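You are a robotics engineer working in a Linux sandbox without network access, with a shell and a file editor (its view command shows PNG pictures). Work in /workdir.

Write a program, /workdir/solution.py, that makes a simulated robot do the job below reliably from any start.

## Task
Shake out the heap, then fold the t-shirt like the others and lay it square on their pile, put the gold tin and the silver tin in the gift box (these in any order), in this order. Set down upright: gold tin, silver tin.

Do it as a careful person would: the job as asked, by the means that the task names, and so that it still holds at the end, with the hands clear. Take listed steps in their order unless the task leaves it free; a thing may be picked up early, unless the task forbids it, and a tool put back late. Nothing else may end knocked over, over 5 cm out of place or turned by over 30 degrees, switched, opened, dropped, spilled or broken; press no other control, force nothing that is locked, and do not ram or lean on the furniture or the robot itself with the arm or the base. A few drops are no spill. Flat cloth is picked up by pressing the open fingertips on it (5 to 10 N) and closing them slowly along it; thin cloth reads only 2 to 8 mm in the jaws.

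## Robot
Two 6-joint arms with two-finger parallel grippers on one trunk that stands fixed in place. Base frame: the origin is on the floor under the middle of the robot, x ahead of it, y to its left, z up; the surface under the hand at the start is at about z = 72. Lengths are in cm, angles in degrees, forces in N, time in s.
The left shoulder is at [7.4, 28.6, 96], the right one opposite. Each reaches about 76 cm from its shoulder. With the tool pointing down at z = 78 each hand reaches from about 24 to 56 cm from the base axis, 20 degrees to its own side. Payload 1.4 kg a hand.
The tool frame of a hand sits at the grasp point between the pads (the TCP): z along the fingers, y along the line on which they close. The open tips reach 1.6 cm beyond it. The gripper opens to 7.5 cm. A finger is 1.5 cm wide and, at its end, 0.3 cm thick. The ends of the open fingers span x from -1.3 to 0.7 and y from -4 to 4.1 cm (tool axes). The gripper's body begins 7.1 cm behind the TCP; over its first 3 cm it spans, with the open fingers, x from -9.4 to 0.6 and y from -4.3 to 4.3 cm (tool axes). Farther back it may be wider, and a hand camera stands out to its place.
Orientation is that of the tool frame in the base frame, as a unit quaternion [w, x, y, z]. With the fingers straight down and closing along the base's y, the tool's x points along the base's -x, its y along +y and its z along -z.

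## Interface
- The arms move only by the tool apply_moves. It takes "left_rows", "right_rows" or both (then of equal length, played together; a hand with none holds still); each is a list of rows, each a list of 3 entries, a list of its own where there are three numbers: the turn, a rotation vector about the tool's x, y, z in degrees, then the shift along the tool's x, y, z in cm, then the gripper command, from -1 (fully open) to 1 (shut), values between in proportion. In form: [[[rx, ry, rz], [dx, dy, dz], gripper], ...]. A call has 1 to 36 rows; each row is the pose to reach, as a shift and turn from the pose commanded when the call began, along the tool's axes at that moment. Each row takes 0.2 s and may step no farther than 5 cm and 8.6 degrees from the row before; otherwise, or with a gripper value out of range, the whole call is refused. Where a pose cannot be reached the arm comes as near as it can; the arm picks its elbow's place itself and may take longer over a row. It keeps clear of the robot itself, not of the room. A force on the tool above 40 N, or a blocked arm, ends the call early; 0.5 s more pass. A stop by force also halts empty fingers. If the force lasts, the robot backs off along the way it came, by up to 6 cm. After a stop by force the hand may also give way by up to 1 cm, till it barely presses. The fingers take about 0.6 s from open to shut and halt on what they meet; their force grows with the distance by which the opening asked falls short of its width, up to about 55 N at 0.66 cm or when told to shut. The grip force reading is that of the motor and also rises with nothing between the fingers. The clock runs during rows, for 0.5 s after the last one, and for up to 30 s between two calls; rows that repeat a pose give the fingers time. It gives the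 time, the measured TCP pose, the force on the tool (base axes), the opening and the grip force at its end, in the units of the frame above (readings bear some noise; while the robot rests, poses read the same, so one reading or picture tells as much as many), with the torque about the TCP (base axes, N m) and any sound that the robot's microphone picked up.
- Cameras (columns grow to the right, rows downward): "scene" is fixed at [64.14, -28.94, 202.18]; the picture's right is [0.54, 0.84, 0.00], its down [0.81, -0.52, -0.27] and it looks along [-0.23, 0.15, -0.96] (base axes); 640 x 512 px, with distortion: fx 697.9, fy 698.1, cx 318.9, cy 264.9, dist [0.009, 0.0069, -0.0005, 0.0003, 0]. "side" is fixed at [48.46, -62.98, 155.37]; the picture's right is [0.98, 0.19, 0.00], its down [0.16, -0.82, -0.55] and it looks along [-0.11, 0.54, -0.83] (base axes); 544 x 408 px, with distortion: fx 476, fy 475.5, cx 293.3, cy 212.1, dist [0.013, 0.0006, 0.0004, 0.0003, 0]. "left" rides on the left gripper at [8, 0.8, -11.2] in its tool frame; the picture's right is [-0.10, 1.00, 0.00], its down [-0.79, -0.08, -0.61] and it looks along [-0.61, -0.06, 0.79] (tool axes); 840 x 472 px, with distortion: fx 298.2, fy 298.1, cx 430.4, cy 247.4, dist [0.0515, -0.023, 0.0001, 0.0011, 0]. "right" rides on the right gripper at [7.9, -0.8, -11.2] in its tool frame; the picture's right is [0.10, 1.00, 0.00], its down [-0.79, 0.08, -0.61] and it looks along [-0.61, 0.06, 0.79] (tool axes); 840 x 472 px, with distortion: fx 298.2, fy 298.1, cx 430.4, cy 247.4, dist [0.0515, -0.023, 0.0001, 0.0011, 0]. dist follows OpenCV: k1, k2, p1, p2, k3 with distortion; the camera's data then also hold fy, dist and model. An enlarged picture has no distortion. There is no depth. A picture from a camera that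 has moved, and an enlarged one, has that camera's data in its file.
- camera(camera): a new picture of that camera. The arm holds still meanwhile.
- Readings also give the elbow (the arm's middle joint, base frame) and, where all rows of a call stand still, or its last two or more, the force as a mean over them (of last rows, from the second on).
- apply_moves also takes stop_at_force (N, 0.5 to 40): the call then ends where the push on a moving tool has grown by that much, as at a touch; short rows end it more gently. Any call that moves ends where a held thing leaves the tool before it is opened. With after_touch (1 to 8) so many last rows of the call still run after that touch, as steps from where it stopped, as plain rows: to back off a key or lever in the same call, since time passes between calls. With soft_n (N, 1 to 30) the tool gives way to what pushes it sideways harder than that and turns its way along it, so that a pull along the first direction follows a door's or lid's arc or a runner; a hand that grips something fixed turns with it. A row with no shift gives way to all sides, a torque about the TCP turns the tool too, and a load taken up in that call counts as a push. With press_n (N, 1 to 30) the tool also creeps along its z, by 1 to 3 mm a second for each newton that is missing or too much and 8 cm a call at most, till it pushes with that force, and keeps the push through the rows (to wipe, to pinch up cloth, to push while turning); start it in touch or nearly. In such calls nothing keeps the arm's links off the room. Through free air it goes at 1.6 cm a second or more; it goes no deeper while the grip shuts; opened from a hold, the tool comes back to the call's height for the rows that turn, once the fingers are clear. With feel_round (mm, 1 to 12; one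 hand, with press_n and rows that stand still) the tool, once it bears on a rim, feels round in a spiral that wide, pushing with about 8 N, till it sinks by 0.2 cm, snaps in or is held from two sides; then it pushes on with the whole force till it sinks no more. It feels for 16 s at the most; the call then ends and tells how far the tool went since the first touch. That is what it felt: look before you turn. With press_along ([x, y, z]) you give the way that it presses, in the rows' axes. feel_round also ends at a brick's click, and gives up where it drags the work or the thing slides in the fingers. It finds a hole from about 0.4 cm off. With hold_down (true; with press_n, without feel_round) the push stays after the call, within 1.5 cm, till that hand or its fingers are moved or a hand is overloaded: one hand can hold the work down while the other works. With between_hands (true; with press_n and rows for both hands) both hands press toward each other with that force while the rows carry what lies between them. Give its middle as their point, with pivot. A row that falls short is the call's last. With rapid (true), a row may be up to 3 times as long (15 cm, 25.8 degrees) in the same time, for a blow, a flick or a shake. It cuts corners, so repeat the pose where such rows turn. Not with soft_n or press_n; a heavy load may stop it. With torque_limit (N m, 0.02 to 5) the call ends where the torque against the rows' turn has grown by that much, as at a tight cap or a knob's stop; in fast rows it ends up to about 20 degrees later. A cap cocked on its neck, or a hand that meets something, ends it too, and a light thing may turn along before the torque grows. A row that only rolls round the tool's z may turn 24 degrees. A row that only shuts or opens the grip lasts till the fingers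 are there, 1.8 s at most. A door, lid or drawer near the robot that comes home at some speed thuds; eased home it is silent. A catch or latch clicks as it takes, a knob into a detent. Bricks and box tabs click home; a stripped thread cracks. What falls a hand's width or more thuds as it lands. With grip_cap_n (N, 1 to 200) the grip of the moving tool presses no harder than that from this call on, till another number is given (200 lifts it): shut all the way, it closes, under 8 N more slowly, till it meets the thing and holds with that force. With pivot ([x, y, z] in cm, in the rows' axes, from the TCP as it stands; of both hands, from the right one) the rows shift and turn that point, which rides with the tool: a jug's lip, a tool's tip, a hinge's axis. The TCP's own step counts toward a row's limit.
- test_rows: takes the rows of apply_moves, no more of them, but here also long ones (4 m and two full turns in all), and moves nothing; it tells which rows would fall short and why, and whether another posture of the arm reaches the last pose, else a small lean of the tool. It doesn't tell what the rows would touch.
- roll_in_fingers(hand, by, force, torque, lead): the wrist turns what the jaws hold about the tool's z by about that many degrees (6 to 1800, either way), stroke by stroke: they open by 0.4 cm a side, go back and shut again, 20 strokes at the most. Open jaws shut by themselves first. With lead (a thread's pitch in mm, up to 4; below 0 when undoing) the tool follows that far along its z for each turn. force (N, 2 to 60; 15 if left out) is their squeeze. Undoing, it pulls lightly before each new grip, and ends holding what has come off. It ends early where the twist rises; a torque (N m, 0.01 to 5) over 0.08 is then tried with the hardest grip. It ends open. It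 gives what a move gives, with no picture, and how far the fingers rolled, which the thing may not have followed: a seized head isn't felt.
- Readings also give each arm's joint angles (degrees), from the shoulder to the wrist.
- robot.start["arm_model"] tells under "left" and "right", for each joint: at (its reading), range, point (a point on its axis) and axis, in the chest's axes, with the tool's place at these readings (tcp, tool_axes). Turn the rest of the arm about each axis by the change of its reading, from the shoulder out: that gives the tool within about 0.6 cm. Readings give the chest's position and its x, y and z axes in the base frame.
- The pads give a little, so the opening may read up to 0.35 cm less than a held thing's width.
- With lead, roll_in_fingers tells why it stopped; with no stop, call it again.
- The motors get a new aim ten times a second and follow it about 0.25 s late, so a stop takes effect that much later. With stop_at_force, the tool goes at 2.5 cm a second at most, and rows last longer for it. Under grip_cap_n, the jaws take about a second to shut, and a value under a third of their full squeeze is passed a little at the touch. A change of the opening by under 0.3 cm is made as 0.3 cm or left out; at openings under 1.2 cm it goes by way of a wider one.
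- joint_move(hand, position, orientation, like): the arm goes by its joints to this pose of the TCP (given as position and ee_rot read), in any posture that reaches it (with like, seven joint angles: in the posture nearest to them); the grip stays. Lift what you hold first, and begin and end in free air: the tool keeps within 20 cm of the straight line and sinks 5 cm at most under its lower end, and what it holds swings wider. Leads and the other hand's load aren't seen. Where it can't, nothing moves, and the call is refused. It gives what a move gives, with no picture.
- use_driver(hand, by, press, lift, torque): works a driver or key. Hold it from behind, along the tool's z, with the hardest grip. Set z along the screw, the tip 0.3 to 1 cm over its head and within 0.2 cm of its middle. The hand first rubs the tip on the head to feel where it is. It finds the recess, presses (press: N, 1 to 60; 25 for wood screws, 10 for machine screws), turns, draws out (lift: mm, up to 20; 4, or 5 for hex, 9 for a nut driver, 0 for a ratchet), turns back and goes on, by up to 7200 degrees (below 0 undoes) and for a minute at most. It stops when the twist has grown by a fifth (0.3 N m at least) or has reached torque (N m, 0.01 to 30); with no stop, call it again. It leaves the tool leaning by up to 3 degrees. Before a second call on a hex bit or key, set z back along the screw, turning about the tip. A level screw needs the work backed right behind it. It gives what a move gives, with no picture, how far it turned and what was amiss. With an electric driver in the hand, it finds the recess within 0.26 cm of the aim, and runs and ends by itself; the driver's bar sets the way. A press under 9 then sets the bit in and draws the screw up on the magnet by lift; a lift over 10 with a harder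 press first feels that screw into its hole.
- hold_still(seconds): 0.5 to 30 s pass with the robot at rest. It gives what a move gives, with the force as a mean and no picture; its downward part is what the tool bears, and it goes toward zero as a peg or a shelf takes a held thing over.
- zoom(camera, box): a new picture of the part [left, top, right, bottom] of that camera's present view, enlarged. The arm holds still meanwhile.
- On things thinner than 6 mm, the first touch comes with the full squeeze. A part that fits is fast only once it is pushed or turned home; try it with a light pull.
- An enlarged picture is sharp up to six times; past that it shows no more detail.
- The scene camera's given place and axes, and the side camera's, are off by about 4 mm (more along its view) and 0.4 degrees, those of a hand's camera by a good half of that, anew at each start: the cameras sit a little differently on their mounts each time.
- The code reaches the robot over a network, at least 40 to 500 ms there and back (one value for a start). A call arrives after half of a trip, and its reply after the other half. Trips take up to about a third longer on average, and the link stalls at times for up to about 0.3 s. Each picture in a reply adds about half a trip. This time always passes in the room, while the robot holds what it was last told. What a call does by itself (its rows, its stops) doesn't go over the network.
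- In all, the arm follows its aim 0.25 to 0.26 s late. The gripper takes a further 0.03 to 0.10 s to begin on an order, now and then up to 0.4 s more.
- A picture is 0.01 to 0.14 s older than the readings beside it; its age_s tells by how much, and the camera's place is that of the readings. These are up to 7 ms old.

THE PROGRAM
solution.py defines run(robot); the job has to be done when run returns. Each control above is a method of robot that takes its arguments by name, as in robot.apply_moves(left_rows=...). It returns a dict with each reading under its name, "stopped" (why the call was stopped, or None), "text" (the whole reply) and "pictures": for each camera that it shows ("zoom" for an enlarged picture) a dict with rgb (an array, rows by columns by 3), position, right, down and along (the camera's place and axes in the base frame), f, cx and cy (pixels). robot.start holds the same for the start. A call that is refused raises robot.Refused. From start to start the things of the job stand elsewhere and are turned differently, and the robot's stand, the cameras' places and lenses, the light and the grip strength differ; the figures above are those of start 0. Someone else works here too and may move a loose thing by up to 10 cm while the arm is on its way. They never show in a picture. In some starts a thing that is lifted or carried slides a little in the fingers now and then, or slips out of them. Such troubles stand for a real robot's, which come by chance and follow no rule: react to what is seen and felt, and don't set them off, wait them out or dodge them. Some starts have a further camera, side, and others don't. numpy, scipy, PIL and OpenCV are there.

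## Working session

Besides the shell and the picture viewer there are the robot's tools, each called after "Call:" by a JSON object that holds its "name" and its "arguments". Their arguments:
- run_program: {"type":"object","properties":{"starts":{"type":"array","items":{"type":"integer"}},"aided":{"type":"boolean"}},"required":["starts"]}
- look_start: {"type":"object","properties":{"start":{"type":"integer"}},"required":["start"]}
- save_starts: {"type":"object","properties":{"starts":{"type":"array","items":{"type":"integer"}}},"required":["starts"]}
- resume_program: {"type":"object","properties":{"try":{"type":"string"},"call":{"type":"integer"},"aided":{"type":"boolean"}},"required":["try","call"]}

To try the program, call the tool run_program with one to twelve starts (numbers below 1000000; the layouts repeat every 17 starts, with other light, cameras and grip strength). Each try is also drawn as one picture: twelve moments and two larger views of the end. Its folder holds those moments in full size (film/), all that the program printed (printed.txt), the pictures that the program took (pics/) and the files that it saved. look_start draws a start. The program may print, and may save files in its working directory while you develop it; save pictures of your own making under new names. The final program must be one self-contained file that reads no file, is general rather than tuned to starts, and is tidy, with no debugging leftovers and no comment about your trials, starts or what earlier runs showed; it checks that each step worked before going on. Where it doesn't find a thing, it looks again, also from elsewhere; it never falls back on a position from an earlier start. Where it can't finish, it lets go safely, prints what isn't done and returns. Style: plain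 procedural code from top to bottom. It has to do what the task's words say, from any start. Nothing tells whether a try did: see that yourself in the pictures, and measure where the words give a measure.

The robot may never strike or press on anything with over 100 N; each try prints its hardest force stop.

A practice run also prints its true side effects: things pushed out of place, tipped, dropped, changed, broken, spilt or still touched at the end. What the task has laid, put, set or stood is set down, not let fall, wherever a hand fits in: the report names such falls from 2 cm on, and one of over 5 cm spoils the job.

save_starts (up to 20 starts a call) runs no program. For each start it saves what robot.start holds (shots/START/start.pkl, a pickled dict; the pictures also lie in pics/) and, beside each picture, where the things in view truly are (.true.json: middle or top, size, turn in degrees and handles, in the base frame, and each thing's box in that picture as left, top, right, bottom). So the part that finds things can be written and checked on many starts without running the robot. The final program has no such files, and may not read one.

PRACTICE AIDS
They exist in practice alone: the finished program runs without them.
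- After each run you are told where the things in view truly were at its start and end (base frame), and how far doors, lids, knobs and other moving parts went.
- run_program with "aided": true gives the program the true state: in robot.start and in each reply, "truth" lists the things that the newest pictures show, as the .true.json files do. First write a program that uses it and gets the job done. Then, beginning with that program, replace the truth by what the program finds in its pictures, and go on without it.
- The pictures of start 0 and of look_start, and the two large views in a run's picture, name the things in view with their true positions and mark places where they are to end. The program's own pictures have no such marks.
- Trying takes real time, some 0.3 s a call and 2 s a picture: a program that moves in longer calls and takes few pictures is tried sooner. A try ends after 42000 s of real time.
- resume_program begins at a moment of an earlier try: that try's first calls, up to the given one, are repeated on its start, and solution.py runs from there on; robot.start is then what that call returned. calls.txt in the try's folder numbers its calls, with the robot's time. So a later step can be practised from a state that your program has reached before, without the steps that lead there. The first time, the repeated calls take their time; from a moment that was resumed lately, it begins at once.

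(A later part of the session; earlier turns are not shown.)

```bash
cd /workdir; ls; ls runs | tail -15; wc -l src/*.py
```

```text
__pycache__
coll.py
dev.py
dry.py
dv.py
e1.py
e2.py
e3.py
e4.py
ed.py
ev.sh
kin.py
last.sh
lg.sh
mk.sh
old
pics
pm.py
runs
shots
solution.py
src
start0
tl.py
tmp
tools_mont.py
undef.py
vm.py
xlib.py
zm.py
043_start11
044_start1
045_start1
046_start1
047_start1
048_start0
048_start10
048_start11
048_start12
048_start13
048_start15
048_start4
048_start7
048_start8
048_start9
  272 src/a_motion.py
  267 src/b_vision.py
  200 src/c_things.py
  468 src/d_cloth.py
  184 src/e_pile.py
   58 src/f_main.py
   64 src/t1.py
   34 src/t2.py
   19 src/t3.py
   91 src/x_debug.py
 1657 total
```

```bash
cd /workdir; cat src/a_motion.py src/b_vision.py
```

```text
import math

import cv2
import numpy as np
from scipy.spatial.transform import Rotation

TABLE = 72.0
HANDS = ('left', 'right')
SIDE = {'left': 1, 'right': -1}
OTHER = {'left': 'right', 'right': 'left'}
JOINT_LOW = (-148, -88, 2, -88, 2, -118)
JOINT_HIGH = (173, 118, 175, 88, 178, 118)
UPPER_ARM, FOREARM = 26.4, 25.22
JOINT_STIFFNESS = np.array([8000, 8000, 1000])  # shoulder, elbow, wrist in N cm per radian

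# A hand's pose is [x, y, z, bearing, tilt, roll, opening]: the fingers lean by
# tilt from straight down toward the bearing; with roll 0 the jaws close level.
X, Y, Z, BEARING, TILT, ROLL, OPENING = range(7)
aimed = {}
reading = {}
place = {}


class Failed(Exception):
    pass


# ---------------------------------------------------------------- geometry

def unit(degrees):
    return np.array([math.cos(math.radians(degrees)), math.sin(math.radians(degrees))])


def heading(v):
    return math.degrees(math.atan2(v[1], v[0]))


def wrap(degrees, period=360.0):
    return (degrees + period / 2) % period - period / 2


def tool_axes(bearing, tilt, roll):
    cb, sb, ct, st, cr, sr = (f(math.radians(a)) for a in (bearing, tilt, roll) for f in (math.cos, math.sin))
    x, y = (-ct * cb, -ct * sb, -st), (-sb, cb, 0.0)
    return ([cr * a - sr * b for a, b in zip(x, y)], [cr * b + sr * a for a, b in zip(x, y)],
            [st * cb, st * sb, -ct])


def rotation(pose):
    return np.array(tool_axes(*pose[BEARING:OPENING])).T


def posture(hand, pose):
    """The joint angles at a pose in radians, and the cm left to the stretched arm."""
    side = SIDE[hand]
    x, _, z = tool_axes(*pose[BEARING:OPENING])
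    wrist = [pose[i] - 4.4 * x[i] - 16.63 * z[i] - o for i, o in enumerate((6, 30 * side, 96))]
    swing = math.atan2(wrist[1], wrist[0])
    c, s = math.cos(swing), math.sin(swing)
    sideways = math.asin(max(-1, min(1, c * z[1] - s * z[0])))
    pitch = math.atan2(-z[2], c * z[0] + s * z[1])
    pitch += 2 * math.pi * (pitch < -math.pi / 2)
    out = math.hypot(wrist[0], wrist[1]) - 7.4 * math.cos(pitch) - 2
    up = wrist[2] + 7.4 * math.sin(pitch)
    spare = UPPER_ARM + FOREARM - math.hypot(out, up)
    span = min(max(math.hypot(out, up), 2.0), UPPER_ARM + FOREARM - 1e-6)
    shoulder = math.atan2(out, up) - math.acos((UPPER_ARM ** 2 + span ** 2 - FOREARM ** 2) / (2 * UPPER_ARM * span))
    elbow = math.pi + 0.24 - math.acos((UPPER_ARM ** 2 + FOREARM ** 2 - span ** 2) / (2 * UPPER_ARM * FOREARM))
    x0 = (-math.sin(pitch) * c, -math.sin(pitch) * s, -math.cos(pitch))
    y0 = (z[1] * x0[2] - z[2] * x0[1], z[2] * x0[0] - z[0] * x0[2], z[0] * x0[1] - z[1] * x0[0])
    roll = math.atan2(sum(a * b for a, b in zip(x, y0)), sum(a * b for a, b in zip(x, x0)))
    return (-side * swing, shoulder, elbow, pitch - shoulder - elbow + math.pi / 2,
            math.pi / 2 + side * sideways, -side * roll), spare


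def joint_margin(hand, pose):
    """Degrees left to the nearest joint limit or to the stretched arm."""
    joints, spare = posture(hand, pose)
    return min(5 * spare, *(min(math.degrees(q) - low, high - math.degrees(q))
                            for q, low, high in zip(joints, JOINT_LOW, JOINT_HIGH)))


def pressing(hand, pose, force):
    """The pose to command so that the soft arm stays at this one and presses down with that force."""
    (swing, shoulder, elbow, wrist, _, _), _ = posture(hand, pose)
    along = unit(-SIDE[hand] * math.degrees(swing))
    tcp = np.array([(pose[:2] - (6, 30 * SIDE[hand])) @ along, pose[Z]])
    joints = np.cumsum([(2, 96), UPPER_ARM * np.array([math.sin(shoulder), math.cos(shoulder)]),
                        FOREARM * np.array([math.sin(shoulder + elbow - 0.24), math.cos(shoulder + elbow - 0.24)])], 0)
    arms = tcp - joints
    turns = force * arms[:, 0] / JOINT_STIFFNESS
    command = shifted(pose, (*(along * (turns @ arms[:, 1])), -turns @ arms[:, 0]))
    command[TILT] -= math.degrees(turns.sum())
    return command


def outward(hand, point):
    return heading((point[0] - 6, point[1] - 30 * SIDE[hand]))


def with_reach(hand, pose, margin=6):
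    """The pose with the nearest tilt that the arm reaches, or None."""
    trial = [float(v) for v in pose]
    for change in range(0, 111, 2):
        for tilt in (pose[TILT] + change, pose[TILT] - change):
            trial[TILT] = tilt
            if min(-10, pose[TILT]) <= tilt <= 110 and joint_margin(hand, trial) > margin:
                return np.array(trial)
    return None


def at(hand, point, bearing=None, tilt=0, roll=0, opening=None):
    """A pose within reach; close to the trunk the fingers lean back so that the wrist clears it."""
    if tilt == 0 and abs(point[1]) < 40:
        tilt = np.interp(point[0], (25, 31), (-12, 0))
    pose = np.array([*point, outward(hand, point) if bearing is None else bearing, tilt, roll,
                     np.nan if opening is None else opening], float)
    for margin in (13, 8, 3):
        reached = with_reach(hand, pose, margin)
        if reached is not None:
            return reached
    return pose


def shifted(pose, by=(0, 0, 0), opening=None):
    pose = np.array(pose, float)
    pose[:3] += by
    if opening is not None:
        pose[OPENING] = opening
    return pose


# ------------------------------------------------------------------ motion

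def position(hand):
    return np.array(reading[hand + '_position'], float)


def gap(hand):
    return reading[hand + '_grip_width']


def yaw_of(hand):
    return aimed[hand][BEARING] + aimed[hand][ROLL]


def measured_axes(hand):
    w, x, y, z = reading[hand + '_ee_rot']
    return Rotation.from_quat([x, y, z, w]).as_matrix()


def take_measured_pose(hand):
    axes, ahead = measured_axes(hand), outward(hand, position(hand))
    bearing = ahead + wrap(heading(axes[:2, 2]) - ahead, 180)
    tilt = math.degrees(math.atan2(axes[:2, 2] @ unit(bearing), -axes[2, 2]))
    plain = np.array(tool_axes(bearing, tilt, 0))
    roll = math.degrees(math.atan2(-axes[:, 0] @ plain[1], axes[:, 0] @ plain[0]))
    opening = aimed[hand][OPENING] if hand in aimed else gap(hand)
    aimed[hand] = np.array([*position(hand), bearing, tilt, wrap(bearing + roll - ahead) + ahead - bearing, opening])


def as_rows(hand, poses):
    base = rotation(aimed[hand]).T
    return [[Rotation.from_matrix(base @ rotation(p)).as_rotvec(degrees=True).tolist(),
             (base @ (p[:3] - aimed[hand][:3])).tolist(), float(np.clip(1 - p[OPENING] / 3.75, -1, 1))] for p in poses]


def reaches(robot, hand, *poses):
    rows = as_rows(hand, [shifted(pose, opening=aimed[hand][OPENING]) for pose in poses])
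    return 'short' not in robot.test_rows(**{hand + '_rows': rows})['text']


def play(robot, rows, **options):
    """Plays one pose a row for each hand; False if the rows were cut short."""
    count = len(next(iter(rows.values())))
    for first in range(0, count, 36):
        arguments = {}
        for hand, poses in rows.items():
            arguments[hand + '_rows'] = as_rows(hand, poses[first:first + 36])
            aimed[hand] = poses[first:first + 36][-1].copy()
        reading.update(robot.apply_moves(**arguments, **options))
        leeway = 3 if 'out of reach' in reading['text'] else 9
        astray = any(np.linalg.norm(position(hand) - aimed[hand][:3]) > leeway for hand in rows)
        if reading['stopped'] or astray:
            for hand in rows:
                turning = astray or np.abs(rows[hand][first] - aimed[hand])[BEARING:OPENING].max() > 1
                if turning:
                    take_measured_pose(hand)
                aimed[hand][:3] = position(hand)
            return False
    return True


def plan(legs, step, turn):
    """Rows along straight legs, each a dict of poses, with the tilt kept within reach."""
    hands = [hand for hand in HANDS if any(hand in leg for leg in legs)]
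    now = {hand: aimed[hand] for hand in hands}
    rows = {hand: [] for hand in hands}
    for leg in legs:
        goal = {hand: np.where(np.isnan(leg.get(hand, now[hand])), now[hand], leg.get(hand, now[hand]))
                for hand in hands}
        parts = 1 + int(max(np.abs((goal[h] - now[h])[:OPENING] / [3, 3, 3, 8, 8, 8]).max() for h in hands))
        tracks, effort = {}, np.zeros(parts)
        for hand in hands:
            track = np.linspace(now[hand], goal[hand], parts + 1)
            for pose in track[1:]:
                reached = with_reach(hand, pose, np.interp(pose[Z] - TABLE, (6, 10), (3, 9)))
                if reached is not None:
                    pose[TILT] = reached[TILT]
            turns = Rotation.from_matrix([rotation(pose) for pose in track])
            effort = np.maximum(effort, np.maximum(np.linalg.norm(np.diff(track[:, :3], axis=0), axis=1) / step,
                                                   np.degrees((turns[:-1].inv() * turns[1:]).magnitude()) / turn))
            tracks[hand] = track
        effort = np.concatenate([[0], np.cumsum(effort + 1e-6)])
        moments = np.linspace(0, effort[-1], max(int(math.ceil(effort[-1])), leg.get('rows', 1)) + 1)[1:]
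        for hand in hands:
            rows[hand] += list(np.stack([np.interp(moments, effort, column) for column in tracks[hand].T], 1))
            now[hand] = tracks[hand][-1]
    return rows


def move(robot, *legs, step=4.7, turn=7.9, **options):
    """Moves along the legs from where the hands are read to be, which takes out the arms' sag."""
    hands = [hand for hand in HANDS if any(hand in leg for leg in legs)]
    for hand in hands:
        askew = Rotation.from_matrix(measured_axes(hand).T @ rotation(aimed[hand])).magnitude()
        if askew > math.radians(4.5) and np.linalg.norm(reading[hand + '_ft_force']) < 3:
            take_measured_pose(hand)
        aimed[hand][:3] = position(hand)
    done = play(robot, plan(legs, step, turn), **options)
    if 'other arm' in reading['text']:
        play(robot, plan([{hand: here(hand, (0, 4 * SIDE[hand], 0)) for hand in hands}], step, turn))
    elif not done and "robot's body" in reading['text']:
        play(robot, plan([{hand: here(hand, (4, 0, 0.5)) for hand in hands}], step, turn))
    return done


def go(robot, *legs, **options):
    if not move(robot, *legs, **options):
        raise Failed('a move was cut short')


def here(hand, by=(0, 0, 0), opening=None):
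    return shifted([*position(hand), *aimed[hand][BEARING:]], by, opening)


def parked(hand, opening=None):
    return at(hand, (26, 42, 100) if hand == 'left' else (22, -54, 100), opening=opening)


def park(robot, *hands):
    for _ in range(3 * bool(hands)):
        lifts = {hand: here(hand, (0, 0, max(0, 88 - position(hand)[2]))) for hand in hands}
        if move(robot, lifts, {hand: parked(hand) for hand in hands}):
            return


def facing(hand, point, yaw, tilt=0, bearing=None):
    """The jaws close across yaw; the fingers lean outward as far as the reach asks."""
    ahead = outward(hand, point)
    bearing = ahead if bearing is None else bearing
    return at(hand, point, bearing, tilt, ahead + np.clip(wrap(yaw - ahead), -102, 108) - bearing)


def tips_on(pose, z):
    """The pose shifted so that its fingertips, not its grasp point, are over its place and at this height."""
    return shifted(pose, np.array([0, 0, z + 0.3 - pose[Z]]) - 1.6 * rotation(pose)[:, 2])


def let_go(robot, *hands, opening=3):
    move(robot, {hand: here(hand, (0, 0, 0.3), opening) for hand in hands})
    move(robot, {hand: here(hand, (0, 0, 10)) for hand in hands})


# ------------------------------------------------------------------ vision
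# Pictures are redrawn as maps of a level plane; what a camera doesn't show is NaN.

PIXELS = 4
MAP_X, MAP_Y = np.meshgrid(np.arange(-40, 100, 1 / PIXELS), np.arange(-110, 70, 1 / PIXELS), indexing='ij')
MAP = np.stack([MAP_X, MAP_Y], -1).astype(np.float32)


def turned(points, degrees):
    c, s = unit(degrees)
    return np.asarray(points, float) @ np.array([[c, s], [-s, c]])


def distance(a, b):
    return np.linalg.norm(np.asarray(a)[..., :2] - np.asarray(b)[..., :2], axis=-1)


def project(picture, points):
    offset = np.asarray(points, np.float32) - np.float32(picture['position'])
    depth = offset @ np.float32(picture['along'])
    depth = np.where(depth < 1, np.nan, depth)
    x, y = offset @ np.float32(picture['right']) / depth, offset @ np.float32(picture['down']) / depth
    k1, k2, p1, p2, k3 = picture.get('dist', (0, 0, 0, 0, 0))
    r2 = x * x + y * y
    scale = np.where(r2 > 3.2, np.nan, 1 + r2 * (k1 + r2 * (k2 + r2 * k3)))
    u = x * scale + 2 * p1 * x * y + p2 * (r2 + 2 * x * x)
    v = y * scale + p1 * (r2 + 2 * y * y) + 2 * p2 * x * y
    return np.stack([picture['cx'] + picture['f'] * u, picture['cy'] + picture.get('fy', picture['f']) * v], -1)


def balanced(rgb):
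    """The colours scaled so that the light table is white."""
    rgb = cv2.GaussianBlur(rgb, (0, 0), 0.7).astype(np.float32)
    some = rgb[::4, ::4].reshape(-1, 3)
    some = some[some.min(1) > 0.6 * some.max(1)]
    return rgb / np.median(some[some.sum(1) >= np.percentile(some.sum(1), 60)], 0)


def blank_gripper(picture, hand):
    half = gap(hand) / 2
    finger = [(0.9, -0.2, 1.9), (0.9, 0.5, 1.9), (-1.5, -0.2, 1.9), (1, 3.4, -5), (1, -0.3, -6), (-5, -0.3, -4)]
    parts = [[(x, side * (half + y), z) for x, y, z in finger] for side in (1, -1)]
    parts.append([(x, side * max(4.6, half + 3.2), z) for side in (1, -1) for x, z in ((1, -5.8), (-1, -9), (-6, -4))])
    for part in parts:
        pixels = project(picture, position(hand) + np.array(part) @ measured_axes(hand).T)
        outline = cv2.convexHull(np.int32(pixels[~np.isnan(pixels).any(1)]))
        cv2.fillConvexPoly(picture['colour'], outline, (np.nan,) * 3)


def snap(robot, camera):
    picture = dict(robot.camera(camera=camera)['pictures'][camera])
    picture['colour'] = balanced(picture['rgb'])
    if camera in HANDS:
        blank_gripper(picture, camera)
    return picture


def top_view(picture, z):
    pixels = project(picture, np.dstack([MAP, np.full_like(MAP[..., 0], z)]))
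    return cv2.remap(picture['colour'], np.nan_to_num(pixels, nan=-99).astype(np.float32), None, cv2.INTER_LINEAR,
                     borderValue=(np.nan,) * 3)


def known(view):
    return ~np.isnan(view[..., 0])


def teal(view):
    r, g, b = np.moveaxis(view, -1, 0)
    return (g - r > 0.18 * (g + r)) & (b > 0.8 * g) & (b < 1.2 * g) & (g > 0.05)


def red(view):
    r, g, b = np.moveaxis(view, -1, 0)
    return (r > 1.7 * g) & (r > 1.7 * b) & (g < 1.45 * b) & (r > 0.12)


def ochre(view):
    """The gold tin, the wooden board and the badge on the shirts."""
    r, g, b = np.moveaxis(view, -1, 0)
    return (r > 1.45 * b) & (g > 1.2 * b) & (r > 1.03 * g) & (r < 1.7 * g) & (r > 0.15)


def pale(view, least=0.6):
    return (view.min(-1) > 0.75 * view.max(-1)) & (view.mean(-1) > least)


def morph(mask, operation, radius):
    size = 2 * int(round(radius * PIXELS)) + 1
    disc = cv2.getStructuringElement(cv2.MORPH_ELLIPSE, (size, size))
    return cv2.morphologyEx(mask.astype(np.uint8), operation, disc) > 0


def patches(mask, least):
    """The connected patches of at least that area, largest first, with their holes filled."""
    outlines = cv2.findContours(mask.astype(np.uint8), cv2.RETR_EXTERNAL, cv2.CHAIN_APPROX_NONE)[0]
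    outlines = [o for o in outlines if cv2.contourArea(o) >= least * PIXELS ** 2]
    return [cv2.drawContours(np.zeros(mask.shape, np.uint8), [o], -1, 1, -1) > 0
            for o in sorted(outlines, key=cv2.contourArea, reverse=True)]


def sample(image, points):
    index = np.round((np.asarray(points) - MAP[0, 0]) * PIXELS).astype(int)
    return image[np.clip(index[..., 0], 0, image.shape[0] - 1), np.clip(index[..., 1], 0, image.shape[1] - 1)]


def grid(reach):
    steps = np.arange(-int(reach * PIXELS), int(reach * PIXELS) + 1) / PIXELS
    return np.stack(np.meshgrid(steps, steps, indexing='ij'), -1)


def depth_in(points, centre, angle, size):
    """How far the points lie inside a rectangle; below zero outside it."""
    return np.min(np.array(size) / 2 - abs(turned(points - np.asarray(centre), -angle)), -1)


def fit_rectangle(score, size, near, reach, angles, band=1.5):
    """The centre, angle and quality of the rectangle with most score inside and least outside its border.

    Only a band along the border counts; with none, the whole inside does.
    """
    offsets = grid(int(math.hypot(*size) / 2 + 2))
    near = np.round(np.asarray(near[:2], float) * PIXELS) / PIXELS
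    window = np.nan_to_num(sample(score, near + grid(offsets.max() + reach))).astype(np.float32)

    def best_at(angle):
        depth = depth_in(offsets, (0, 0), angle, size)
        kernel = np.float32(np.clip(3 * depth, -1, 1) * np.clip(band - abs(depth), 0, 1) if band else depth > 0)
        response = cv2.matchTemplate(window, kernel, cv2.TM_CCORR) / abs(kernel).sum()
        return near + grid(reach).reshape(-1, 2)[response.argmax()], float(angle), float(response.max())

    rough = max(map(best_at, angles), key=lambda fit: fit[2])
    return max(map(best_at, rough[1] + np.arange(-3, 3.1, 0.5)), key=lambda fit: fit[2])


# ------------------------------------------------------ tray, box and tins

TRAY_SIZE, TRAY_FLOOR = (27.0, 15.0), 72.4
BOX_SIZE, BOX_FLOOR, BOX_RIM = (12.5, 12.5), 72.8, 77.4
TIN_RADIUS, TIN_HEIGHT = 2.05, 5.8


def footprint(picture, colour, low, high):
    """1 under an upright thing of this colour, -1 beside it and 0 where the picture doesn't tell."""
    views = [top_view(picture, z) for z in (low, high)]
    beside = (known(views[0]) & ~colour(views[0])) | (known(views[1]) & ~colour(views[1]))
    return (colour(views[0]) & colour(views[1])).astype(np.float32) - beside


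def find_box(picture, near=None):
    score = footprint(picture, red, TRAY_FLOOR + 0.2, BOX_RIM)
    guesses = [MAP[patch].mean(0) for patch in patches(score > 0, 40)[:4]] if near is None else [near]
    fits = [fit_rectangle(score, BOX_SIZE, guess, 11, range(-45, 45, 5)) for guess in guesses]
    best = max(fits, key=lambda fit: fit[2], default=None)
    return best if best and best[2] > (0.62 if near is None else 0.35) else None


def find_tray(picture, near, angles):
    view = top_view(picture, TRAY_FLOOR + 0.3)
    around = view.mean(-1)[(distance(MAP, near) < 24) & pale(view, 0.3)]
    light = np.percentile(around, 70) if len(around) else 1
    score = np.clip((0.68 - view.mean(-1) / light) / 0.15, -1, 1) * (view.min(-1) > 0.6 * view.max(-1))
    fit = fit_rectangle(score, TRAY_SIZE, near, 12, angles)
    return fit if fit[2] > 0.25 else None


def find_tin(picture, kind, near, reach):
    """The middle of the gold or the silver tin, from the outline of its lid, sides and foot, or None."""
    eye, lid = np.array(picture['position']), TRAY_FLOOR + TIN_HEIGHT
    view = top_view(picture, lid)
    slopes = np.stack(np.gradient(cv2.GaussianBlur(np.log(view + 0.1), (0, 0), 0.6), axis=(0, 1)), -1)
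    spots = np.round(np.asarray(near[:2]) * PIXELS) / PIXELS + grid(reach)

    def edge(angle, depth):
        points = eye[:2] + (spots + TIN_RADIUS * unit(angle) - eye[:2]) * (eye[2] - lid) / (eye[2] - lid + depth)
        slope = np.nan_to_num(sample(slopes, points))
        across, along = (np.linalg.norm(slope @ unit(angle + turn), axis=-1) for turn in (0, 90))
        return (across - along) / (np.hypot(across, along) + 0.05)

    outline = [(angle, 0) for angle in range(0, 360, 15)]
    if eye[2] < lid + 30:
        front = heading(eye[:2] - near[:2])
        outline += [(front + side * 80, depth) for side in (1, -1) for depth in (1, 2, 3, 4, 5)]
        outline += [(front + angle, TIN_HEIGHT) for angle in range(-75, 76, 15)]
    colour = ochre(view) if kind == 'gold' else pale(view, 0.15 if eye[2] < lid + 30 else 0.42)
    share = np.mean([sample(colour, spots + 1.4 * unit(angle)) for angle in range(0, 360, 30)], 0)
    score = np.mean([edge(*point) for point in outline], 0) * np.clip(share / 0.6, 0, 1)
    log('tin', kind, score.max())
    return spots[score > 0.95 * score.max()].mean(0) if score.max() > 0.25 else None


def find_edge(view, tray):
    """The direction across the table's near edge and the edge's distance from the robot's axis."""
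    shade = np.where(pale(view, 0.2), np.log(view.mean(-1) + 0.05), np.nan)
    along = np.arange(-45, 45, 0.5)[:, None]
    steps = []
    for angle in range(round(tray[1]) - 28, round(tray[1]) + 29):
        across = tray[0] @ unit(angle) + np.arange(-32, -10, 0.25)[:, None, None]
        lines = sample(shade, across * unit(angle) + (along + tray[0] @ unit(angle + 90)) * unit(angle + 90))
        rises = np.clip(np.minimum(lines[6:], lines[5:-1]) - np.maximum(lines[:-6], lines[1:-5]), -0.2, 0.2)
        seam = np.clip(lines[5:-1] - np.fmin(lines[2:-4], lines[3:-3]), 0, 0.2)
        score = np.nansum((rises + seam) * (lines[6:] > -0.35), 1)
        steps.append((score.max(), angle, float(across[score.argmax() + 3, 0, 0])))
    return max(steps)[1:]


# ----------------------------------------------------------- pile and table

PILE_SIZE, PILE_TOP = (24.4, 21.5), 78.8
BOARD_SIZE, BOARD_TOP = (30.0, 25.0), 72.6


def cloth_colour(view):
    """The shirts' teal with their print."""
    plain = teal(view)
    return plain | (known(view) & morph(plain, cv2.MORPH_CLOSE, 0.75))


def badge(view):
    return morph(ochre(view) & morph(teal(view), cv2.MORPH_CLOSE, 5), cv2.MORPH_OPEN, 0.5)


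def find_pile(picture, near=None):
    """The middle of the pile and the direction from its badge to its collar, or None."""
    score = footprint(picture, lambda view: cloth_colour(view) | badge(view), BOARD_TOP + 1, PILE_TOP - 1)
    if near is None:
        board = morph(ochre(top_view(picture, BOARD_TOP)), cv2.MORPH_OPEN, 0.25)
        found = patches(score > 0, 200)
        if not found:
            return None
        near = MAP[max(found, key=lambda patch: (morph(patch, cv2.MORPH_DILATE, 5) & ~patch & board).sum())].mean(0)
    centre, angle, quality = fit_rectangle(score, (23, 23), near, 9, range(-45, 45, 5))
    mark = badge(top_view(picture, PILE_TOP)) & (depth_in(MAP, centre, angle, (23, 23)) > 0)
    if quality < 0.2 or mark.sum() < 4 * PIXELS ** 2:
        return None
    upward = heading(centre - MAP[mark].mean(0))
    return fit_rectangle(score, PILE_SIZE, centre, 3, upward + wrap(angle - upward, 90) + np.arange(-5, 6, 5))


def arm_shadow(picture, z):
    """The part of the map that the arms hide from a fixed camera."""
    shadow = np.zeros(MAP_X.shape, np.uint8)
    eye = np.array(picture['position'])
    for hand in HANDS:
        axes = measured_axes(hand)
        wrist = position(hand) - 4.4 * axes[:, 0] - 14 * axes[:, 2]
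        elbow = np.array(reading[hand + '_elbow'])
        chain = [(6, 30 * SIDE[hand], 96), elbow, wrist - 8 * axes[:, 2], wrist, wrist + axes @ (12, 0, 2)]
        for point in np.vstack([np.linspace(a, b, 10) for a, b in zip(chain, chain[1:])]):
            scale = (eye[2] - z) / max(eye[2] - point[2], 10)
            row, column = (eye[:2] + (point[:2] - eye[:2]) * scale - MAP[0, 0]) * PIXELS
            cv2.circle(shadow, (int(column), int(row)), int(6 * scale * PIXELS), 1, -1)
    return shadow > 0


def overview(robot, z, wanted):
    """The scene camera's map, filled in from the side camera where it lacks something wanted."""
    view = np.full((*MAP_X.shape, 3), np.nan, np.float32)
    for camera in ('scene', 'side'):
        if camera in place['cameras'] and (wanted & ~known(view)).sum() > 8 * PIXELS ** 2:
            picture = snap(robot, camera)
            more = top_view(picture, z)
            fresh = ~known(view) & (~arm_shadow(picture, z) | cloth_colour(more) | badge(more))
            view[fresh] = more[fresh]
    return view
```

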